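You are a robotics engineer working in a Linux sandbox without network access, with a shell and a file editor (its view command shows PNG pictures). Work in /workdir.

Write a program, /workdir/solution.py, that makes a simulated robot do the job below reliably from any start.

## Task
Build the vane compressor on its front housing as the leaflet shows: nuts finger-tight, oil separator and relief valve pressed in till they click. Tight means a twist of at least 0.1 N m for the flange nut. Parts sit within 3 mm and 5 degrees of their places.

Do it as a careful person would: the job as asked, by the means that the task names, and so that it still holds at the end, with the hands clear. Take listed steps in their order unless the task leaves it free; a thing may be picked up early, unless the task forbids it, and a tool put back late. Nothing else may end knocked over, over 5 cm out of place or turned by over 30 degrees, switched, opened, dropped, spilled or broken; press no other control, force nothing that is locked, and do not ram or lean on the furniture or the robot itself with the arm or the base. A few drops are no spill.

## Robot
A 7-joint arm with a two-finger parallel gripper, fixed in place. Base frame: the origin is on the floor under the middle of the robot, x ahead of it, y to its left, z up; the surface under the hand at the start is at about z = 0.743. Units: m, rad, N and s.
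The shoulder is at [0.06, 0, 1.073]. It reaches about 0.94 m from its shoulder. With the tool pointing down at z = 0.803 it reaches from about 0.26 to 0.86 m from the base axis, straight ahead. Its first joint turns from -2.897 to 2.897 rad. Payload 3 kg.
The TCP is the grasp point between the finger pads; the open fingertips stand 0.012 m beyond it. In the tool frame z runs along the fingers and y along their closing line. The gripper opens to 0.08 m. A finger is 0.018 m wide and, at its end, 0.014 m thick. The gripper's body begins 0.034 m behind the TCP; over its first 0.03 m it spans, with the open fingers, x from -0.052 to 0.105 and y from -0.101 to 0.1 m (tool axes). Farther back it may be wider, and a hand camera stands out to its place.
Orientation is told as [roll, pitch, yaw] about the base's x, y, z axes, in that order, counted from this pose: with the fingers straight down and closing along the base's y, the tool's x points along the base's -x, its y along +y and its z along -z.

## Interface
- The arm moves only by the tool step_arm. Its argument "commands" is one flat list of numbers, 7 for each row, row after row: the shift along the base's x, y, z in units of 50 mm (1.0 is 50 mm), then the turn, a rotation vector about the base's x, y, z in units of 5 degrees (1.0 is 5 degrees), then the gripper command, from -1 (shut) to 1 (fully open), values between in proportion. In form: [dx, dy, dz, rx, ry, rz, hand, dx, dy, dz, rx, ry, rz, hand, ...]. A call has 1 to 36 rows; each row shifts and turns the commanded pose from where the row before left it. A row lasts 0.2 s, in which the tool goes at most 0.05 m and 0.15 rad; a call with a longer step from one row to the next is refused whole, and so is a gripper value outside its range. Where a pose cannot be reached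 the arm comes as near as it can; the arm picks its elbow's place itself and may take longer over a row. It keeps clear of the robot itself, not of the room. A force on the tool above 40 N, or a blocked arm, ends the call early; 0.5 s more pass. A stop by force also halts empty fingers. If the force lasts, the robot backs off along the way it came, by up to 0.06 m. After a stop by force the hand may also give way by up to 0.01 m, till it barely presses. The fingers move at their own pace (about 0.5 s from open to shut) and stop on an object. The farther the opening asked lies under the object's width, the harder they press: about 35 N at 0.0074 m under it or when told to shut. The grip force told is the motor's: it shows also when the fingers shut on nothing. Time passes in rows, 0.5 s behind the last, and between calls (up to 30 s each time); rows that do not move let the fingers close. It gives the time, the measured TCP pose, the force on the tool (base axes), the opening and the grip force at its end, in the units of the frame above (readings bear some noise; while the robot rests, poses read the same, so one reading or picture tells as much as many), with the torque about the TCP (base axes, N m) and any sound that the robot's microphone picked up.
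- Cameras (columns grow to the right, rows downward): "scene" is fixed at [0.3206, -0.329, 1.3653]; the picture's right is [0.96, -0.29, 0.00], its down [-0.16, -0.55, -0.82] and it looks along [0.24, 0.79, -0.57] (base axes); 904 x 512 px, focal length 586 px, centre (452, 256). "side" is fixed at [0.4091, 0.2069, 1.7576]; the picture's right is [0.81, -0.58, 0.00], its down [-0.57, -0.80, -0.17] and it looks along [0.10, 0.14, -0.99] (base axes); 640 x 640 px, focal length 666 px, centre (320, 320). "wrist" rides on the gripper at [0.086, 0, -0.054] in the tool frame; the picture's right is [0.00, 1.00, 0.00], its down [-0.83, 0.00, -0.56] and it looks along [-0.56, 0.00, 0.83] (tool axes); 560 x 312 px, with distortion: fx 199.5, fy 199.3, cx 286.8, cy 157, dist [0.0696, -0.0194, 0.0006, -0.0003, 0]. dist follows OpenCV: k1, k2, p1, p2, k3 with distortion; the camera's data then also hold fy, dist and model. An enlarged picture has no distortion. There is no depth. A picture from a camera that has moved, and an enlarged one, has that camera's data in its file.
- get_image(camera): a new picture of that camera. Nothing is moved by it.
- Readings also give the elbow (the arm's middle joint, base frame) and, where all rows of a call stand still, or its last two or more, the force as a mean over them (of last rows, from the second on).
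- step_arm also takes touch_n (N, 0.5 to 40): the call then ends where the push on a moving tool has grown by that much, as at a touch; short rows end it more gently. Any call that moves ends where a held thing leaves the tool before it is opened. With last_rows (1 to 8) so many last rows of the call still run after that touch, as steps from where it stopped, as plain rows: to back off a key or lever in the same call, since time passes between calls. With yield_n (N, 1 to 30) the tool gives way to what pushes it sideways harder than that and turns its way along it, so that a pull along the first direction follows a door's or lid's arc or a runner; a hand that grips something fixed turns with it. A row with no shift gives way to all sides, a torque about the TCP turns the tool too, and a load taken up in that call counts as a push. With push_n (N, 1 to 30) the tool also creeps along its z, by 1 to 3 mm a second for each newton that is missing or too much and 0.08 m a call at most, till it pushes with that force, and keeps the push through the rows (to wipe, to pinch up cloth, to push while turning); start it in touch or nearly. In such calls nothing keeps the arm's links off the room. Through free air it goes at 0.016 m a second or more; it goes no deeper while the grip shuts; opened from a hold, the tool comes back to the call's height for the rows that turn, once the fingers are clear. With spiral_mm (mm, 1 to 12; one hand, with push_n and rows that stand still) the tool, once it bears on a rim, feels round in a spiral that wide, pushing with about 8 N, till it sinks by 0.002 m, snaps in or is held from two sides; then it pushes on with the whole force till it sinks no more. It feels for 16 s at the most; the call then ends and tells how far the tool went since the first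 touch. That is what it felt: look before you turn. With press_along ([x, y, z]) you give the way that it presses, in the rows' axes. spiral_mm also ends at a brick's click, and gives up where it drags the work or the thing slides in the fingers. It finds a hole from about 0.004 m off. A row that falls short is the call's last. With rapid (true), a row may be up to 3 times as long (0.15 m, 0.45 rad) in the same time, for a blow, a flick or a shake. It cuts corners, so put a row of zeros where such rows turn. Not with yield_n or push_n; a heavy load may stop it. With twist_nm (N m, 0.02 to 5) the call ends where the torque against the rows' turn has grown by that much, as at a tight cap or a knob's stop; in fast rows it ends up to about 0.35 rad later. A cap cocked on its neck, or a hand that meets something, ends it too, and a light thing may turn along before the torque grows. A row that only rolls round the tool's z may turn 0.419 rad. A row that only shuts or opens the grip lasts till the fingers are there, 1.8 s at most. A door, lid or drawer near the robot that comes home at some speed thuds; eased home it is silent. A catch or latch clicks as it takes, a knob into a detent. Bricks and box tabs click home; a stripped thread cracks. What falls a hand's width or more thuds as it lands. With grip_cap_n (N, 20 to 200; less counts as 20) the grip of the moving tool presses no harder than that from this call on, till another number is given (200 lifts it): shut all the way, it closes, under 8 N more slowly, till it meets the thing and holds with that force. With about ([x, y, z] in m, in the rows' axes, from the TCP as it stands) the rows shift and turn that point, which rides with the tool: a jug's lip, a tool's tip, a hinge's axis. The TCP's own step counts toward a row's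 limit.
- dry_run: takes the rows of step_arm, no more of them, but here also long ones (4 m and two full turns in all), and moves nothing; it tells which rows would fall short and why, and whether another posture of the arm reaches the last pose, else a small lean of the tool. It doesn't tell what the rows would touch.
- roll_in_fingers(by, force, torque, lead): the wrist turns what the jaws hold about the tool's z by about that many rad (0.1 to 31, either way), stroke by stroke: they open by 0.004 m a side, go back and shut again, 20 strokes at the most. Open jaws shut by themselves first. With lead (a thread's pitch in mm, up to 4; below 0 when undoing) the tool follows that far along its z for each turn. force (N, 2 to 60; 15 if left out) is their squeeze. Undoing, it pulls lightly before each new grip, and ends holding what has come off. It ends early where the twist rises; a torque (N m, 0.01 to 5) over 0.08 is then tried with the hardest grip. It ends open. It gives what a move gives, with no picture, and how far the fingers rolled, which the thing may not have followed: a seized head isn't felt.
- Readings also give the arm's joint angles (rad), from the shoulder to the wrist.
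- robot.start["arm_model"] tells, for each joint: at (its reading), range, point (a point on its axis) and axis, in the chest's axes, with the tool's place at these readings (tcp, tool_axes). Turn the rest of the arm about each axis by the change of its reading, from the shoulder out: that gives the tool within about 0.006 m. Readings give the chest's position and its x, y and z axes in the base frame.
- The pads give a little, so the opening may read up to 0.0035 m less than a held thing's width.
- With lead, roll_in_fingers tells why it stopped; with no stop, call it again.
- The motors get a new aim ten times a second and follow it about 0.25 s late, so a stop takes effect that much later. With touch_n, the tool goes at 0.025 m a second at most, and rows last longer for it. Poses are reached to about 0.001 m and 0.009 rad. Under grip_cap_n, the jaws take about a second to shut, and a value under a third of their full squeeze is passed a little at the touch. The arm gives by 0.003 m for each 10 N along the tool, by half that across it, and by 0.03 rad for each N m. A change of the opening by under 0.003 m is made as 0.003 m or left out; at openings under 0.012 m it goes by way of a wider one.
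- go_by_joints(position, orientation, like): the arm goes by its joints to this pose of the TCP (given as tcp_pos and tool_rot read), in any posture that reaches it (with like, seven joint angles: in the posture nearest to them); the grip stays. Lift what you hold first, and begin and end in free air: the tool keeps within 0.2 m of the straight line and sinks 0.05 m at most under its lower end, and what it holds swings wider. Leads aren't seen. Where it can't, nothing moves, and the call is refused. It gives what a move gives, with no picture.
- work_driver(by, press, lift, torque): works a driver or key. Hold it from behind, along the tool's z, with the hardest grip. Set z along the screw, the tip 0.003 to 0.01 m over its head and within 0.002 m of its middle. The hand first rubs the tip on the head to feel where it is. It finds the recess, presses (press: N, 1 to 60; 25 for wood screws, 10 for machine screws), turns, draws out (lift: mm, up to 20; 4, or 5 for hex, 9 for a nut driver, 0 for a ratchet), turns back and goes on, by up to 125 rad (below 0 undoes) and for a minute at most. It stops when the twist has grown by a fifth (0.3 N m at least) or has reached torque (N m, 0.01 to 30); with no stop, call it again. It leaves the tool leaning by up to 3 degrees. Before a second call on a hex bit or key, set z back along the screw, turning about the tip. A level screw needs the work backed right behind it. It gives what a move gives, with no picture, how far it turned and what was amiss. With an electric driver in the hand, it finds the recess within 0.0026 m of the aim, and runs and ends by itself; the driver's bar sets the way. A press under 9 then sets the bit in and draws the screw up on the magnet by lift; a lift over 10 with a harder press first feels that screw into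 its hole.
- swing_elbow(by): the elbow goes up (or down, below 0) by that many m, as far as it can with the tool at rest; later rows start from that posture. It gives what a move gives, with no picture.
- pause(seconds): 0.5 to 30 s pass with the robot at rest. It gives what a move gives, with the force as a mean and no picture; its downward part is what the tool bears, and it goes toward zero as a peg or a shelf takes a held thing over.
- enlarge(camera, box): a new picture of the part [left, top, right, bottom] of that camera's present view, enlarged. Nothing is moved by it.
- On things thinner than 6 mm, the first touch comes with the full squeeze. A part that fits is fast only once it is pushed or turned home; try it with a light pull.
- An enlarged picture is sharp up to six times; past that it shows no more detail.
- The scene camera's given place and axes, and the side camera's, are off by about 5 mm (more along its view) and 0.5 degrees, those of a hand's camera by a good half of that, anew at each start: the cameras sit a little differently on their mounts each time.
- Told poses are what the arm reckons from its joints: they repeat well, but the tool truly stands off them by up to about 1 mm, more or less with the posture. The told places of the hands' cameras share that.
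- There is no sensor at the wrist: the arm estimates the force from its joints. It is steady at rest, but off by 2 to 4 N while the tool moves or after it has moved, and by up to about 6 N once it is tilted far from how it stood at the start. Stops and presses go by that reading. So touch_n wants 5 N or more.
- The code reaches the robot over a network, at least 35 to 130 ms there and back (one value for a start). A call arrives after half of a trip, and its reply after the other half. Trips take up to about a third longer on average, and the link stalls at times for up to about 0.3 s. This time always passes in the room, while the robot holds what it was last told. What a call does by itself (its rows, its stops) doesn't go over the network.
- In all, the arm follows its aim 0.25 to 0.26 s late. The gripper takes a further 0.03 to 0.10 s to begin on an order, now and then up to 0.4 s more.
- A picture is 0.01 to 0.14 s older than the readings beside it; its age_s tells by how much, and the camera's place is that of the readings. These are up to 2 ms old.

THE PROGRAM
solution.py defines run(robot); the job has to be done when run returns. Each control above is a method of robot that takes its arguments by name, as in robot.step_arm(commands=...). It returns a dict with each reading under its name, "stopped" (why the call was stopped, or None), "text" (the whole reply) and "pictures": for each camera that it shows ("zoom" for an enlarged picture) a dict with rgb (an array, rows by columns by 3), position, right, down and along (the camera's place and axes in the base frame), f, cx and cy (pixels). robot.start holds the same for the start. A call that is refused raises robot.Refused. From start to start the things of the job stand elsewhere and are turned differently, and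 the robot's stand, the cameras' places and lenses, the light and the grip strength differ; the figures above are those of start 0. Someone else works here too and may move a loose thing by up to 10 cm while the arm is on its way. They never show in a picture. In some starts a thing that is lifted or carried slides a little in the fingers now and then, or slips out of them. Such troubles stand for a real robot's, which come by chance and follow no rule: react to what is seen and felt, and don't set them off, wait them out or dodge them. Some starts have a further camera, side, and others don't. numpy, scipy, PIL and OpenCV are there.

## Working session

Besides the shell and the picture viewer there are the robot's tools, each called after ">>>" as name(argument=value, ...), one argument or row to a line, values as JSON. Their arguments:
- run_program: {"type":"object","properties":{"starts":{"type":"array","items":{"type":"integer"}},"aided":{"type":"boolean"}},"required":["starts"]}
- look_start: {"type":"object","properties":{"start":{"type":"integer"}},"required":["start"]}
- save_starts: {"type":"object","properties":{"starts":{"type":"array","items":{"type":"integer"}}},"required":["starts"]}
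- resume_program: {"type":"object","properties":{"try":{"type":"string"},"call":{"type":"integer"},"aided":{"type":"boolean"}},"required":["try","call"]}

Start 0 reads:
t: 0.0
tcp_pos: [0.3591, 0.1444, 1.1094]
tool_rot: [0.0, 0.0, 0.0]
ft_force: [0.0, 0.0, 0.0]
moment: [0.0, 0.0, 0.0]
finger_gap: 0.0801
grasp_force: 0.1
joint angles: [0.412, -0.717, 0.031, 2.625, 0.023, 1.236, 0.429]
elbow: [-0.0751, -0.0559, 1.3649]
chest position: [-0.0002, 0.0, 1.073]
chest axes: [[1.0, 0.0, 0.0], [0.0, 1.0, 0.0], [0.0, 0.0, 1.0]]
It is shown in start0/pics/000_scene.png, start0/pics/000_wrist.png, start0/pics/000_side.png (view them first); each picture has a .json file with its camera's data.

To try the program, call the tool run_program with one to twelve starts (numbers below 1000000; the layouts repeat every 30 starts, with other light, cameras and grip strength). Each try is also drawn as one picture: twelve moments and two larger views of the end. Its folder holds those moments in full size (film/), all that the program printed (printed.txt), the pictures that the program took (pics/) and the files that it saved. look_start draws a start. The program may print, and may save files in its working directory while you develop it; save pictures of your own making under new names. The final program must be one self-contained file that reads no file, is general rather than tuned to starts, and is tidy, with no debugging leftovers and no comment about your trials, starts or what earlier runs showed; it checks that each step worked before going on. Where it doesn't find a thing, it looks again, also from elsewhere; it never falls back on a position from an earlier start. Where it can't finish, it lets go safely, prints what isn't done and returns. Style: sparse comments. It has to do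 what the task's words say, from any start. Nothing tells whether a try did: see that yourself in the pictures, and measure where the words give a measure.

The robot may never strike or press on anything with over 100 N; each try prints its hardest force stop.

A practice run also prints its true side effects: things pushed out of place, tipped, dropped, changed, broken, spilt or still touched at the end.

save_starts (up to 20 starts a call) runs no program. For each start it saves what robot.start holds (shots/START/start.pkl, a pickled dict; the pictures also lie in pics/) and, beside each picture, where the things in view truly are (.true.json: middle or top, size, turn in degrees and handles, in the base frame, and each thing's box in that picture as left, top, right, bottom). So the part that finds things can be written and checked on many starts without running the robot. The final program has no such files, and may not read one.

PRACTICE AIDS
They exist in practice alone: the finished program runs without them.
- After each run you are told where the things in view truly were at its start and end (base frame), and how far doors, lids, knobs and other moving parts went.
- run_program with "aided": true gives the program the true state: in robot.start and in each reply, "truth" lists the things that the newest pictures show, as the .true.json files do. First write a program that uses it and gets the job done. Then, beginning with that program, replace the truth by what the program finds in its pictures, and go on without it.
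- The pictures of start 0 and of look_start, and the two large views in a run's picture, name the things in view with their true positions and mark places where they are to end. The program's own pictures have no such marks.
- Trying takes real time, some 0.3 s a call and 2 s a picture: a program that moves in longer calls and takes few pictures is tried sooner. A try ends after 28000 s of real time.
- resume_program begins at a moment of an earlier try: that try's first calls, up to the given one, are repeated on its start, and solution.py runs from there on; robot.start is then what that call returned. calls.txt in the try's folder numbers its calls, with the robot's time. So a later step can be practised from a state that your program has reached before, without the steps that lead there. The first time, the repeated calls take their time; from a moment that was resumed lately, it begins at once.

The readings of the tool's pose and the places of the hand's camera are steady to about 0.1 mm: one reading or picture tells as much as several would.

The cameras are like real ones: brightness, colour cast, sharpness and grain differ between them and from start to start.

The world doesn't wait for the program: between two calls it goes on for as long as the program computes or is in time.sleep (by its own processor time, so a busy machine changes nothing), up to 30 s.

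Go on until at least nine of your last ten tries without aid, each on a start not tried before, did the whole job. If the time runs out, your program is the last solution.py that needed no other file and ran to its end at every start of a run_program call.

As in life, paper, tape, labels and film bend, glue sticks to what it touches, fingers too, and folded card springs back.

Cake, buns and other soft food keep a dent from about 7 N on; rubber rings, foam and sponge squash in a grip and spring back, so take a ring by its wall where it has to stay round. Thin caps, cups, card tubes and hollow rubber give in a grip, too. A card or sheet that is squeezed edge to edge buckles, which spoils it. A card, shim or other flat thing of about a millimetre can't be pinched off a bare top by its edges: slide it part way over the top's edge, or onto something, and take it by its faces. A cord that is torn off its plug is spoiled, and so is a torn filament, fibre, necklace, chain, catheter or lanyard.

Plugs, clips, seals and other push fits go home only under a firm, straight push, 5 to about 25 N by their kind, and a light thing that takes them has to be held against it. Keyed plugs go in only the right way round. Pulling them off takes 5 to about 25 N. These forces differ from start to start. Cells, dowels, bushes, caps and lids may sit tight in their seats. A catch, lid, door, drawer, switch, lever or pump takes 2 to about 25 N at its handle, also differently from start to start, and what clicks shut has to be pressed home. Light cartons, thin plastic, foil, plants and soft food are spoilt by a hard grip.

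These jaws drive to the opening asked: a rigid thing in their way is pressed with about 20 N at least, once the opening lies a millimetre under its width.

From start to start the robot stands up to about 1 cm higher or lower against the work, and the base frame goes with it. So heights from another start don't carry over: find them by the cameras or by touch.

```bash
cd /workdir; ls -laR . | head -50; cat start0/pics/*.json; nproc; free -g; python3 -c "import cv2, scipy, numpy; print(cv2.__version__, scipy.__version__, numpy.__version__)"; python3 --version
```

```text
.:
total 16
drwxr-xr-x  4 agent agent 4096 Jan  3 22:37 .
drwxr-xr-x 22 root  root  4096 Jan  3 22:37 ..
drwxr-xr-x  2 agent agent 4096 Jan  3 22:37 pics
drwxr-xr-x  3 agent agent 4096 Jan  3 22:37 start0

./pics:
total 8
drwxr-xr-x 2 agent agent 4096 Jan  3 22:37 .
drwxr-xr-x 4 agent agent 4096 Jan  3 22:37 ..

./start0:
total 12
drwxr-xr-x 3 agent agent 4096 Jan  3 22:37 .
drwxr-xr-x 4 agent agent 4096 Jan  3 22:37 ..
drwxr-xr-x 2 agent agent 4096 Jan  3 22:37 pics

./start0/pics:
total 1648
drwxr-xr-x 2 agent agent   4096 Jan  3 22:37 .
drwxr-xr-x 3 agent agent   4096 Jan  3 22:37 ..
-rw-r--r-- 1 agent agent    197 Jan  1  1970 000_scene.json
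-rw-r--r-- 1 agent agent 761494 Jan  1  1970 000_scene.png
-rw-r--r-- 1 agent agent    198 Jan  1  1970 000_side.json
-rw-r--r-- 1 agent agent 641165 Jan  1  1970 000_side.png
-rw-r--r-- 1 agent agent    274 Jan  1  1970 000_wrist.json
-rw-r--r-- 1 agent agent 260430 Jan  1  1970 000_wrist.png
{"position": [0.3206, -0.329, 1.3653], "right": [0.9577, -0.2877, 0.0], "down": [-0.1645, -0.5475, -0.8205], "along": [0.236, 0.7858, -0.5717], "f": 586.5, "cx": 452.0, "cy": 256.0, "age_s": 0.097}{"position": [0.4091, 0.2069, 1.7576], "right": [0.8142, -0.5806, 0.0], "down": [-0.5723, -0.8026, -0.1684], "along": [0.0978, 0.1371, -0.9857], "f": 666.3, "cx": 320.0, "cy": 320.0, "age_s": 0.073}{"position": [0.2744, 0.1439, 1.165], "right": [-0.0002, 1.0, 0.0007], "down": [0.8273, -0.0002, 0.5618], "along": [0.5618, 0.0006, -0.8273], "f": 199.5, "cx": 286.8, "cy": 157.0, "fy": 199.3, "dist": [0.0696, -0.0194, 0.0006, -0.0003, 0], "model": "radial", "age_s": 0.035}2
               total        used        free      shared  buff/cache   available
Mem:               3           0           3           0           0           3
Swap:              0           0           0
4.12.0 1.16.1 2.3.5
Python 3.13.15
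```

View /workdir/start0/pics/000_scene.png

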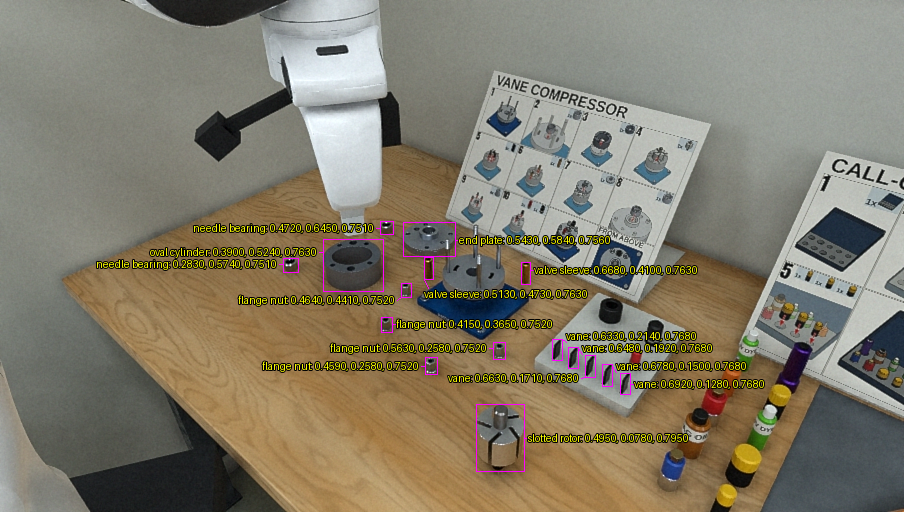

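View /workdir/start0/pics/000_wrist.png

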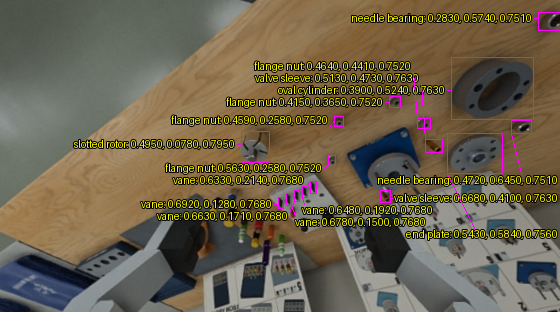

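View /workdir/start0/pics/000_side.png

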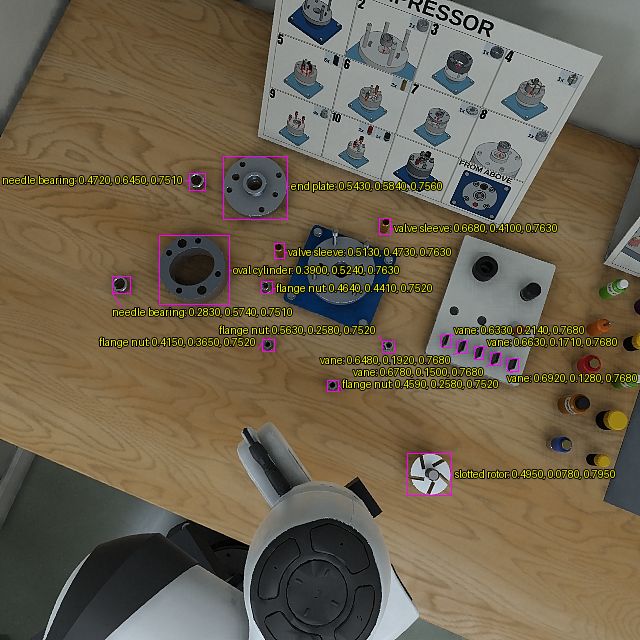

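```bash
cd /workdir; cat > solution.py <<'E'
import numpy as np, pickle
from PIL import Image
def run(robot):
    s=robot.start
    for k,v in s.items():
        if k!='pictures': print(k, v)
    print(dir(robot))
    for name,cam,box in [('all','scene',[430,60,730,310]),
        ('a','scene',[470,80,620,170]),('b','scene',[570,100,720,200]),('c','scene',[450,130,600,220]),('d','scene',[550,170,700,260]),('e','scene',[440,170,590,260]),('f','scene',[530,215,680,305]),
        ('g','side',[260,0,420,160]),('h','side',[420,30,580,190]),('i','side',[390,120,530,230])]:
        r=robot.enlarge(camera=cam,box=box)
        z=r['pictures']['zoom']
        print(name,{k:v for k,v in z.items() if k!='rgb'},z['rgb'].shape, r['text'])
E
```

```text
(no output)
```

>>> run_program(
  starts=[0],
  aided=true,
)

```text
start 0: the program ran to its end; ended at 1 s after 10 calls; force stops 0; side effects: none; picture: runs/001_start0/film.png
truly, at the start (base frame, m): needle bearing middle [0.472, 0.645, 0.751], turned -123.0 degrees; needle bearing middle [0.283, 0.574, 0.751], turned 128.0 degrees; oval cylinder middle [0.39, 0.524, 0.763], turned -12.0 degrees; slotted rotor middle [0.495, 0.078, 0.795], turned 137.0 degrees; vane middle [0.633, 0.214, 0.768], turned 34.0 degrees; vane middle [0.648, 0.192, 0.768], turned 34.0 degrees; vane middle [0.663, 0.171, 0.768], turned 34.0 degrees; vane middle [0.678, 0.15, 0.768], turned 34.0 degrees; vane middle [0.692, 0.128, 0.768], turned 34.0 degrees; valve sleeve middle [0.668, 0.41, 0.763], turned -136.0 degrees; valve sleeve middle [0.513, 0.473, 0.763], turned -20.0 degrees; end plate middle [0.543, 0.584, 0.756], turned 30.0 degrees; flange nut middle [0.464, 0.441, 0.752], turned -71.0 degrees; flange nut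 middle [0.459, 0.258, 0.752], turned -54.0 degrees; flange nut middle [0.415, 0.365, 0.752], turned -56.0 degrees; flange nut middle [0.563, 0.258, 0.752], turned 143.0 degrees
truly, at the end (base frame, m): needle bearing middle [0.472, 0.645, 0.751], turned -123.0 degrees; needle bearing middle [0.283, 0.574, 0.751], turned 128.0 degrees; oval cylinder middle [0.39, 0.524, 0.763], turned -12.0 degrees; slotted rotor middle [0.495, 0.078, 0.795], turned 137.0 degrees; vane middle [0.633, 0.214, 0.768], turned 34.0 degrees; vane middle [0.648, 0.192, 0.768], turned 34.0 degrees; vane middle [0.663, 0.171, 0.768], turned 34.0 degrees; vane middle [0.678, 0.15, 0.768], turned 34.0 degrees; vane middle [0.692, 0.128, 0.768], turned 34.0 degrees; valve sleeve middle [0.668, 0.41, 0.763], turned -136.0 degrees; valve sleeve middle [0.513, 0.473, 0.763], turned -20.0 degrees; end plate middle [0.543, 0.584, 0.756], turned 30.0 degrees; flange nut middle [0.464, 0.441, 0.752], turned -71.0 degrees; flange nut middle [0.459, 0.258, 0.752], turned -54.0 degrees; flange nut middle [0.415, 0.365, 0.752], turned -56.0 degrees; flange nut middle [0.563, 0.258, 0.752], turned 143.0 degrees
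 'cx': -77.1, 'cy': 1001.2, 'age_s': 0.071} (512, 904, 3) 5.69 times; it has an f, cx and cy of its own
b {'position': array([ 0.3206, -0.329 ,  1.3653]), 'right': array([ 0.9577, -0.2877,  0.    ]), 'down': array([-0.1645, -0.5475, -0.8205]), 'along': array([ 0.236 ,  0.7858, -0.5717]), 'f': 3003.0, 'cx': -536.2, 'cy': 798.7, 'age_s': 0.088} (512, 904, 3) 5.12 times; it has an f, cx and cy of its own
c {'position': array([ 0.3206, -0.329 ,  1.3653]), 'right': array([ 0.9577, -0.2877,  0.    ]), 'down': array([-0.1645, -0.5475, -0.8205]), 'along': array([ 0.236 ,  0.7858, -0.5717]), 'f': 3336.7, 'cx': 36.7, 'cy': 716.8, 'age_s': 0.095} (512, 904, 3) 5.69 times; it has an f, cx and cy of its own
d {'position': array([ 0.3206, -0.329 ,  1.3653]), 'right': array([ 0.9577, -0.2877,  0.    ]), 'down': array([-0.1645, -0.5475, -0.8205]), 'along': array([ 0.236 ,  0.7858, -0.5717]), 'f': 3336.7, 'cx': -532.2, 'cy': 489.2, 'age_s': 0.101} (512, 904, 3) 5.69 times; it has an f, cx and cy of its own
e {'position': array([ 0.3206, -0.329 ,  1.3653]), 'right': array([ 0.9577, -0.2877,  0.    ]), 'down': array([-0.1645, -0.5475, -0.8205]), 'along': array([ 0.236 ,  0.7858, -0.5717]), 'f': 3336.7, 'cx': 93.6, 'cy': 489.2, 'age_s': 0.098} (512, 904, 3) 5.69 times; it has an f, cx and cy of its own
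f {'position': array([ 0.3206, -0.329 ,  1.3653]), 'right': array([ 0.9577, -0.2877,  0.    ]), 'down': array([-0.1645, -0.5475, -0.8205]), 'along': array([ 0.236 ,  0.7858, -0.5717]), 'f': 3336.7, 'cx': -418.4, 'cy': 233.2, 'age_s': 0.105} (512, 904, 3) 5.69 times; it has an f, cx and cy of its own
g {'position': array([0.4091, 0.2069, 1.7576]), 'right': array([ 0.8142, -0.5806,  0.    ]), 'down': array([-0.5723, -0.8026, -0.1684]), 'along': array([ 0.0978,  0.1371, -0.9857]), 'f': 2665.0, 'cx': 240.0, 'cy': 1280.0, 'age_s': 0.108} (640, 640, 3) 4.00 times; it has an f, cx and cy of its own
h {'position': array([0.4091, 0.2069, 1.7576]), 'right': array([ 0.8142, -0.5806,  0.    ]), 'down': array([-0.5723, -0.8026, -0.1684]), 'along': array([ 0.0978,  0.1371, -0.9857]), 'f': 2665.0, 'cx': -400.0, 'cy': 1160.0, 'age_s': 0.058} (640, 640, 3) 4.00 times; it has an f, cx and cy of its own
i {'position': array([0.4091, 0.2069, 1.7576]), 'right': array([ 0.8142, -0.5806,  0.    ]), 'down': array([-0.5723, -0.8026, -0.1684]), 'along': array([ 0.0978,  0.1371, -0.9857]), 'f': 3045.7, 'cx': -320.0, 'cy': 982.9, 'age_s': 0.112} (640, 640, 3) 4.57 times; it has an f, cx and cy of its own
```

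>>> save_starts(
  starts=[0,1,2,3,4,5,6,7,8,9,10,11,12,13,14],
)

```text
shots/0: start.pkl, pics/000_scene.true.json, pics/000_wrist.true.json, pics/000_side.true.json
shots/1: start.pkl, pics/000_scene.true.json, pics/000_wrist.true.json, pics/000_side.true.json
shots/2: start.pkl, pics/000_scene.true.json, pics/000_wrist.true.json, pics/000_side.true.json
shots/3: start.pkl, pics/000_scene.true.json, pics/000_wrist.true.json, pics/000_side.true.json
shots/4: start.pkl, pics/000_scene.true.json, pics/000_wrist.true.json, pics/000_side.true.json
shots/5: start.pkl, pics/000_scene.true.json, pics/000_wrist.true.json, pics/000_side.true.json
shots/6: start.pkl, pics/000_scene.true.json, pics/000_wrist.true.json, pics/000_side.true.json
shots/7: start.pkl, pics/000_scene.true.json, pics/000_wrist.true.json, pics/000_side.true.json
shots/8: start.pkl, pics/000_scene.true.json, pics/000_wrist.true.json, pics/000_side.true.json
shots/9: start.pkl, pics/000_scene.true.json, pics/000_wrist.true.json, pics/000_side.true.json
shots/10: start.pkl, pics/000_scene.true.json, pics/000_wrist.true.json, pics/000_side.true.json
shots/11: start.pkl, pics/000_scene.true.json, pics/000_wrist.true.json, pics/000_side.true.json
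shots/12: start.pkl, pics/000_scene.true.json, pics/000_wrist.true.json, pics/000_side.true.json
shots/13: start.pkl, pics/000_scene.true.json, pics/000_wrist.true.json, pics/000_side.true.json
shots/14: start.pkl, pics/000_scene.true.json, pics/000_wrist.true.json, pics/000_side.true.json
```

```bash
cd /workdir; ls -R runs/001_start0 shots/0; head -c 9000 runs/001_start0/printed.txt; cat shots/0/pics/000_scene.true.json
```

```text
runs/001_start0:
calls.txt
film
film.png
pics
printed.txt
solution.py

runs/001_start0/film:
00_0s.png
01_0s.png
02_0s.png
03_0s.png
04_0s.png
05_0s.png
06_1s.png
07_1s.png
08_1s.png
09_1s.png
10_1s.png
11_1s.png

runs/001_start0/pics:
000_scene.json
000_scene.png
000_side.json
000_side.png
000_wrist.json
000_wrist.png
001_zoom.json
001_zoom.png
002_zoom.json
002_zoom.png
003_zoom.json
003_zoom.png
004_zoom.json
004_zoom.png
005_zoom.json
005_zoom.png
006_zoom.json
006_zoom.png
007_zoom.json
007_zoom.png
008_zoom.json
008_zoom.png
009_zoom.json
009_zoom.png
010_zoom.json
010_zoom.png

shots/0:
pics
start.pkl

shots/0/pics:
000_scene.json
000_scene.png
000_scene.true.json
000_side.json
000_side.png
000_side.true.json
000_wrist.json
000_wrist.png
000_wrist.true.json
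stopped None
text t: 0.0
tcp_pos: [0.3591, 0.1444, 1.1094]
tool_rot: [0.0, 0.0, 0.0]
ft_force: [0.0, 0.0, 0.0]
moment: [0.0, 0.0, 0.0]
finger_gap: 0.0801
grasp_force: 0.1
joint angles: [0.412, -0.717, 0.031, 2.625, 0.023, 1.236, 0.429]
elbow: [-0.0751, -0.0559, 1.3649]
chest position: [-0.0002, 0.0, 1.073]
chest axes: [[1.0, 0.0, 0.0], [0.0, 1.0, 0.0], [0.0, 0.0, 1.0]]
t 0.0
tcp_pos [0.3591, 0.1444, 1.1094]
tool_rot [0.0, 0.0, 0.0]
ft_force [0.0, 0.0, 0.0]
moment [0.0, 0.0, 0.0]
finger_gap 0.0801
grasp_force 0.1
joint angles [0.412, -0.717, 0.031, 2.625, 0.023, 1.236, 0.429]
elbow [-0.0751, -0.0559, 1.3649]
chest position [-0.0002, 0.0, 1.073]
chest axes [[1.0, 0.0, 0.0], [0.0, 1.0, 0.0], [0.0, 0.0, 1.0]]
truth [{'name': 'needle bearing', 'centre': [0.472, 0.645, 0.751], 'size': [0.024, 0.024, 0.016], 'yaw': -123.0, 'tilt': 0, 'foot_top_z': [0.743, 0.759]}, {'name': 'needle bearing', 'centre': [0.283, 0.574, 0.751], 'size': [0.024, 0.024, 0.016], 'yaw': 128.0, 'tilt': 0, 'foot_top_z': [0.743, 0.759]}, {'name': 'oval cylinder', 'centre': [0.39, 0.524, 0.763], 'size': [0.1, 0.1, 0.04], 'yaw': -12.0, 'tilt': 0, 'foot_top_z': [0.743, 0.783]}, {'name': 'slotted rotor', 'centre': [0.495, 0.078, 0.795], 'size': [0.055, 0.055, 0.104], 'yaw': 137.0, 'tilt': 0, 'foot_top_z': [0.743, 0.847]}, {'name': 'vane', 'centre': [0.633, 0.214, 0.768], 'size': [0.016, 0.004, 0.039], 'yaw': 34.0, 'tilt': 0, 'foot_top_z': [0.748, 0.788]}, {'name': 'vane', 'centre': [0.648, 0.192, 0.768], 'size': [0.016, 0.004, 0.039], 'yaw': 34.0, 'tilt': 0, 'foot_top_z': [0.748, 0.788]}, {'name': 'vane', 'centre': [0.663, 0.171, 0.768], 'size': [0.016, 0.004, 0.039], 'yaw': 34.0, 'tilt': 0, 'foot_top_z': [0.748, 0.788]}, {'name': 'vane', 'centre': [0.678, 0.15, 0.768], 'size': [0.016, 0.004, 0.039], 'yaw': 34.0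, 'tilt': 0, 'foot_top_z': [0.748, 0.788]}, {'name': 'vane', 'centre': [0.692, 0.128, 0.768], 'size': [0.016, 0.004, 0.039], 'yaw': 34.0, 'tilt': 0, 'foot_top_z': [0.748, 0.788]}, {'name': 'valve sleeve', 'centre': [0.668, 0.41, 0.763], 'size': [0.013, 0.012, 0.039], 'yaw': -136.0, 'tilt': 0, 'foot_top_z': [0.743, 0.783]}, {'name': 'valve sleeve', 'centre': [0.513, 0.473, 0.763], 'size': [0.013, 0.012, 0.039], 'yaw': -20.0, 'tilt': 0, 'foot_top_z': [0.743, 0.783]}, {'name': 'end plate', 'centre': [0.543, 0.584, 0.756], 'size': [0.1, 0.1, 0.026], 'yaw': 30.0, 'tilt': 0, 'foot_top_z': [0.743, 0.769]}, {'name': 'flange nut', 'centre': [0.464, 0.441, 0.752], 'size': [0.017, 0.017, 0.018], 'yaw': -71.0, 'tilt': 0, 'foot_top_z': [0.743, 0.761]}, {'name': 'flange nut', 'centre': [0.459, 0.258, 0.752], 'size': [0.017, 0.017, 0.018], 'yaw': -54.0, 'tilt': 0, 'foot_top_z': [0.743, 0.761]}, {'name': 'flange nut', 'centre': [0.415, 0.365, 0.752], 'size': [0.017, 0.017, 0.018], 'yaw': -56.0, 'tilt': 0, 'foot_top_z': [0.743, 0.761]}, {'name': 'flange nut', 'centre': [0.563, 0.258, 0.752], 'size': [0.017, 0.017, 0.018], 'yaw': 143.0, 'tilt': 0, 'foot_top_z': [0.743, 0.761]}]
arm_model {'at': [0.41242, -0.71768, 0.03159, 2.6241, 0.02217, 1.23569, 0.42935], 'range': [[-2.86234, 2.86234], [-1.72788, 1.72788], [-2.86234, 2.86234], [0.10472, 3.03687], [-2.86234, 2.86234], [-0.57596, 3.12414], [-3.64774, 2.07694]], 'point': [[0.06, 0.0, 0.0], [0.06, 0.0, 0.0], [-0.1304, -0.0833, 0.2381], [-0.0745, -0.056, 0.2923], [0.2791, 0.1077, 0.2436], [0.2791, 0.1077, 0.2436], [0.3591, 0.1443, 0.1365]], 'axis': [[0.0, 0.0, 1.0], [-0.4008, 0.9162, 0.0], [-0.6025, -0.2636, 0.7533], [-0.4224, 0.9062, -0.0208], [0.8586, 0.3927, -0.3296], [-0.4159, 0.9094, 0.0002], [-0.0007, -0.0001, -1.0]], 'slides': [False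, False, False, False, False, False, False], 'tcp': [0.359, 0.1443, 0.0365], 'tool_axes': [[-1.0, 0.0004, 0.0007], [0.0004, 1.0, -0.0001], [-0.0007, -0.0001, -1.0]]}
['Refused', '__class__', '__copy__', '__deepcopy__', '__delattr__', '__dict__', '__dir__', '__doc__', '__eq__', '__firstlineno__', '__format__', '__ge__', '__getattr__', '__getattribute__', '__getstate__', '__gt__', '__hash__', '__init__', '__init_subclass__', '__le__', '__lt__', '__module__', '__ne__', '__new__', '__reduce__', '__reduce_ex__', '__repr__', '__setattr__', '__sizeof__', '__static_attributes__', '__str__', '__subclasshook__', '__weakref__', '_answer', '_n', 'start']
all {'position': array([ 0.3206, -0.329 ,  1.3653]), 'right': array([ 0.9577, -0.2877,  0.    ]), 'down': array([-0.1645, -0.5475, -0.8205]), 'along': array([ 0.236 ,  0.7858, -0.5717]), 'f': 1201.2, 'cx': 189.9, 'cy': 401.4, 'age_s': 0.074} (512, 904, 3) 2.05 times; it has an f, cx and cy of its own
a {'position': array([ 0.3206, -0.329 ,  1.3653]), 'right': array([ 0.9577, -0.2877,  0.    ]), 'down': array([-0.1645, -0.5475, -0.8205]), 'along': array([ 0.236 ,  0.7858, -0.5717]), 'f': 3336.7, 'cx': -77.1, 'cy': 1001.2, 'age_s': 0.071} (512, 904, 3) 5.69 times; it has an f, cx and cy of its own
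b {'position': array([ 0.3206, -0.329 ,  1.3653]), 'right': array([ 0.9577, -0.2877,  0.    ]), 'down': array([-0.1645, -0.5475, -0.8205]), 'along': array([ 0.236 ,  0.7858, -0.5717]), 'f': 3003.0, 'cx': -536.2, 'cy': 798.7, 'age_s': 0.088} (512, 904, 3) 5.12 times; it has an f, cx and cy of its own
c {'position': array([ 0.3206, -0.329 ,  1.3653]), 'right': array([ 0.9577, -0.2877,  0.    ]), 'down': array([-0.1645, -0.5475, -0.8205]), 'along': array([ 0.236 ,  0.7858, -0.5717]), 'f': 3336.7, 'cx': 36.7, 'cy': 716.8, 'age_s': 0.095} (512, 904, 3) 5.69 times; it has an f, cx and cy of its own
d {'position': array([ 0.3206, -0.329 ,  1.3653]), 'right': array([ 0.9577, -0.2877,  0.    ]), 'down': array([-0.1645, -0.5475, -0.8205]), 'along': array([ 0.236 ,  0.7858, -0.5717]), 'f': 3336.7, 'cx': -532.2, 'cy': 489.2, 'age_s': 0.101} (512, 904, 3) 5.69 times; it has an f, cx and cy of its own
e {'position': array([ 0.3206, -0.329 ,  1.3653]), 'right': array([ 0.9577, -0.2877,  0.    ]), 'down': array([-0.1645, -0.5475, -0.8205]), 'along': array([ 0.236 ,  0.7858, -0.5717]), 'f': 3336.7, 'cx': 93.6, 'cy': 489.2, 'age_s': 0.098} (512, 904, 3) 5.69 times; it has an f, cx and cy of its own
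f {'position': array([ 0.3206, -0.329 ,  1.3653]), 'right': array([ 0.9577, -0.2877,  0.    ]), 'down': array([-0.1645, -0.5475, -0.8205]), 'along': array([ 0.236 ,  0.7858, -0.5717]), 'f': 3336.7, 'cx': -418.4, 'cy': 233.2, 'age_s': 0.105} (512, 904, 3) 5.69 times; it has an f, cx and cy of its own
g {'position': array([0.4091, 0.2069, 1.7576]), 'right': array([ 0.8142, -0.5806,  0.    ]), 'down': array([-0.5723, -0.8026, -0.1684]), 'along': array([ 0.0978,  0.1371, -0.9857]), 'f': 2665.0, 'cx': 240.0, 'cy': 1280.0, 'age_s': 0.108} (640, 640, 3) 4.00 times; it has an f, cx and cy of its own
h {'position': array([0.4091, 0.2069, 1.7576]), 'right': array([ 0.8142, -0.5806,  0.    ]), 'down': array([-0.5723, -0.8026, -0.1684]), 'along': array([ 0.0978,  0.1371, -0.9857]), 'f': 2665.0, 'cx': -400.0, 'cy': 1160.0, 'age_s': 0.058} (640, 640, 3) 4.00 times; it has an f, cx and cy of its own
i {'position': array([0.4091, 0.2069, 1.7576]), 'right': array([ 0.8142, -0.5806,  0.    ]), 'down': array([-0.5723, -0.8026, -0.1684]), 'along': array([ 0.0978,  0.1371, -0.9857]), 'f': 3045.7, 'cx': -320.0, 'cy': 982.9, 'age_s': 0.112} (640, 640, 3) 4.57 times; it has an f, cx and cy of its own
{"time_s": 0.0, "things": [{"name": "needle bearing", "centre": [0.472, 0.645, 0.751], "size": [0.024, 0.024, 0.016], "yaw": -123.0, "tilt": 0, "foot_top_z": [0.743, 0.759], "box": [380, 221, 393, 234]}, {"name": "needle bearing", "centre": [0.283, 0.574, 0.751], "size": [0.024, 0.024, 0.016], "yaw": 128.0, "tilt": 0, "foot_top_z": [0.743, 0.759], "box": [283, 258, 298, 272]}, {"name": "oval cylinder", "centre": [0.39, 0.524, 0.763], "size": [0.1, 0.1, 0.04], "yaw": -12.0, "tilt": 0, "foot_top_z": [0.743, 0.783], "box": [323, 239, 383, 291]}, {"name": "slotted rotor", "centre": [0.495, 0.078, 0.795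], "size": [0.055, 0.055, 0.104], "yaw": 137.0, "tilt": 0, "foot_top_z": [0.743, 0.847], "box": [476, 404, 524, 471]}, {"name": "vane", "centre": [0.633, 0.214, 0.768], "size": [0.016, 0.004, 0.039], "yaw": 34.0, "tilt": 0, "foot_top_z": [0.748, 0.788], "box": [552, 339, 562, 360]}, {"name": "vane", "centre": [0.648, 0.192, 0.768], "size": [0.016, 0.004, 0.039], "yaw": 34.0, "tilt": 0, "foot_top_z": [0.748, 0.788], "box": [568, 347, 578, 368]}, {"name": "vane", "centre": [0.663, 0.171, 0.768], "size": [0.016, 0.004, 0.039], "yaw": 34.0, "tilt": 0, "foot_top_z": [0.748, 0.788], "box": [585, 355, 595, 377]}, {"name": "vane", "centre": [0.678, 0.15, 0.768], "size": [0.016, 0.004, 0.039], "yaw": 34.0, "tilt": 0, "foot_top_z": [0.748, 0.788], "box": [602, 364, 612, 386]}, {"name": "vane", "centre": [0.692, 0.128, 0.768], "size": [0.016, 0.004, 0.039], "yaw": 34.0, "tilt": 0, "foot_top_z": [0.748, 0.788], "box": [620, 373, 630, 394]}, {"name": "valve sleeve", "centre": [0.668, 0.41, 0.763], "size": [0.013, 0.012, 0.039], "yaw": -136.0, "tilt": 0, "foot_top_z": [0.743, 0.783], "box": [521, 262, 530, 284]}, {"name": "valve sleeve", "centre": [0.513, 0.473, 0.763], "size": [0.013, 0.012, 0.039], "yaw": -20.0, "tilt": 0, "foot_top_z": [0.743, 0.783], "box": [424, 257, 433, 279]}, {"name": "end plate", "centre": [0.543, 0.584, 0.756], "size": [0.1, 0.1, 0.026], "yaw": 30.0, "tilt": 0, "foot_top_z": [0.743, 0.769], "box": [403, 222, 455, 256]}, {"name": "flange nut", "centre": [0.464, 0.441, 0.752], "size": [0.017, 0.017, 0.018], "yaw": -71.0, "tilt": 0, "foot_top_z": [0.743, 0.761], "box": [401, 283, 411, 297]}, {"name": "flange nut", "centre": [0.459, 0.258, 0.752], "size": [0.017, 0.017, 0.018], "yaw": -54.0, "tilt": 0, "foot_top_z": [0.743, 0.761], "box": [425, 357, 437, 374]},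 {"name": "flange nut", "centre": [0.415, 0.365, 0.752], "size": [0.017, 0.017, 0.018], "yaw": -56.0, "tilt": 0, "foot_top_z": [0.743, 0.761], "box": [381, 317, 392, 332]}, {"name": "flange nut", "centre": [0.563, 0.258, 0.752], "size": [0.017, 0.017, 0.018], "yaw": 143.0, "tilt": 0, "foot_top_z": [0.743, 0.761], "box": [493, 342, 505, 359]}]}
```

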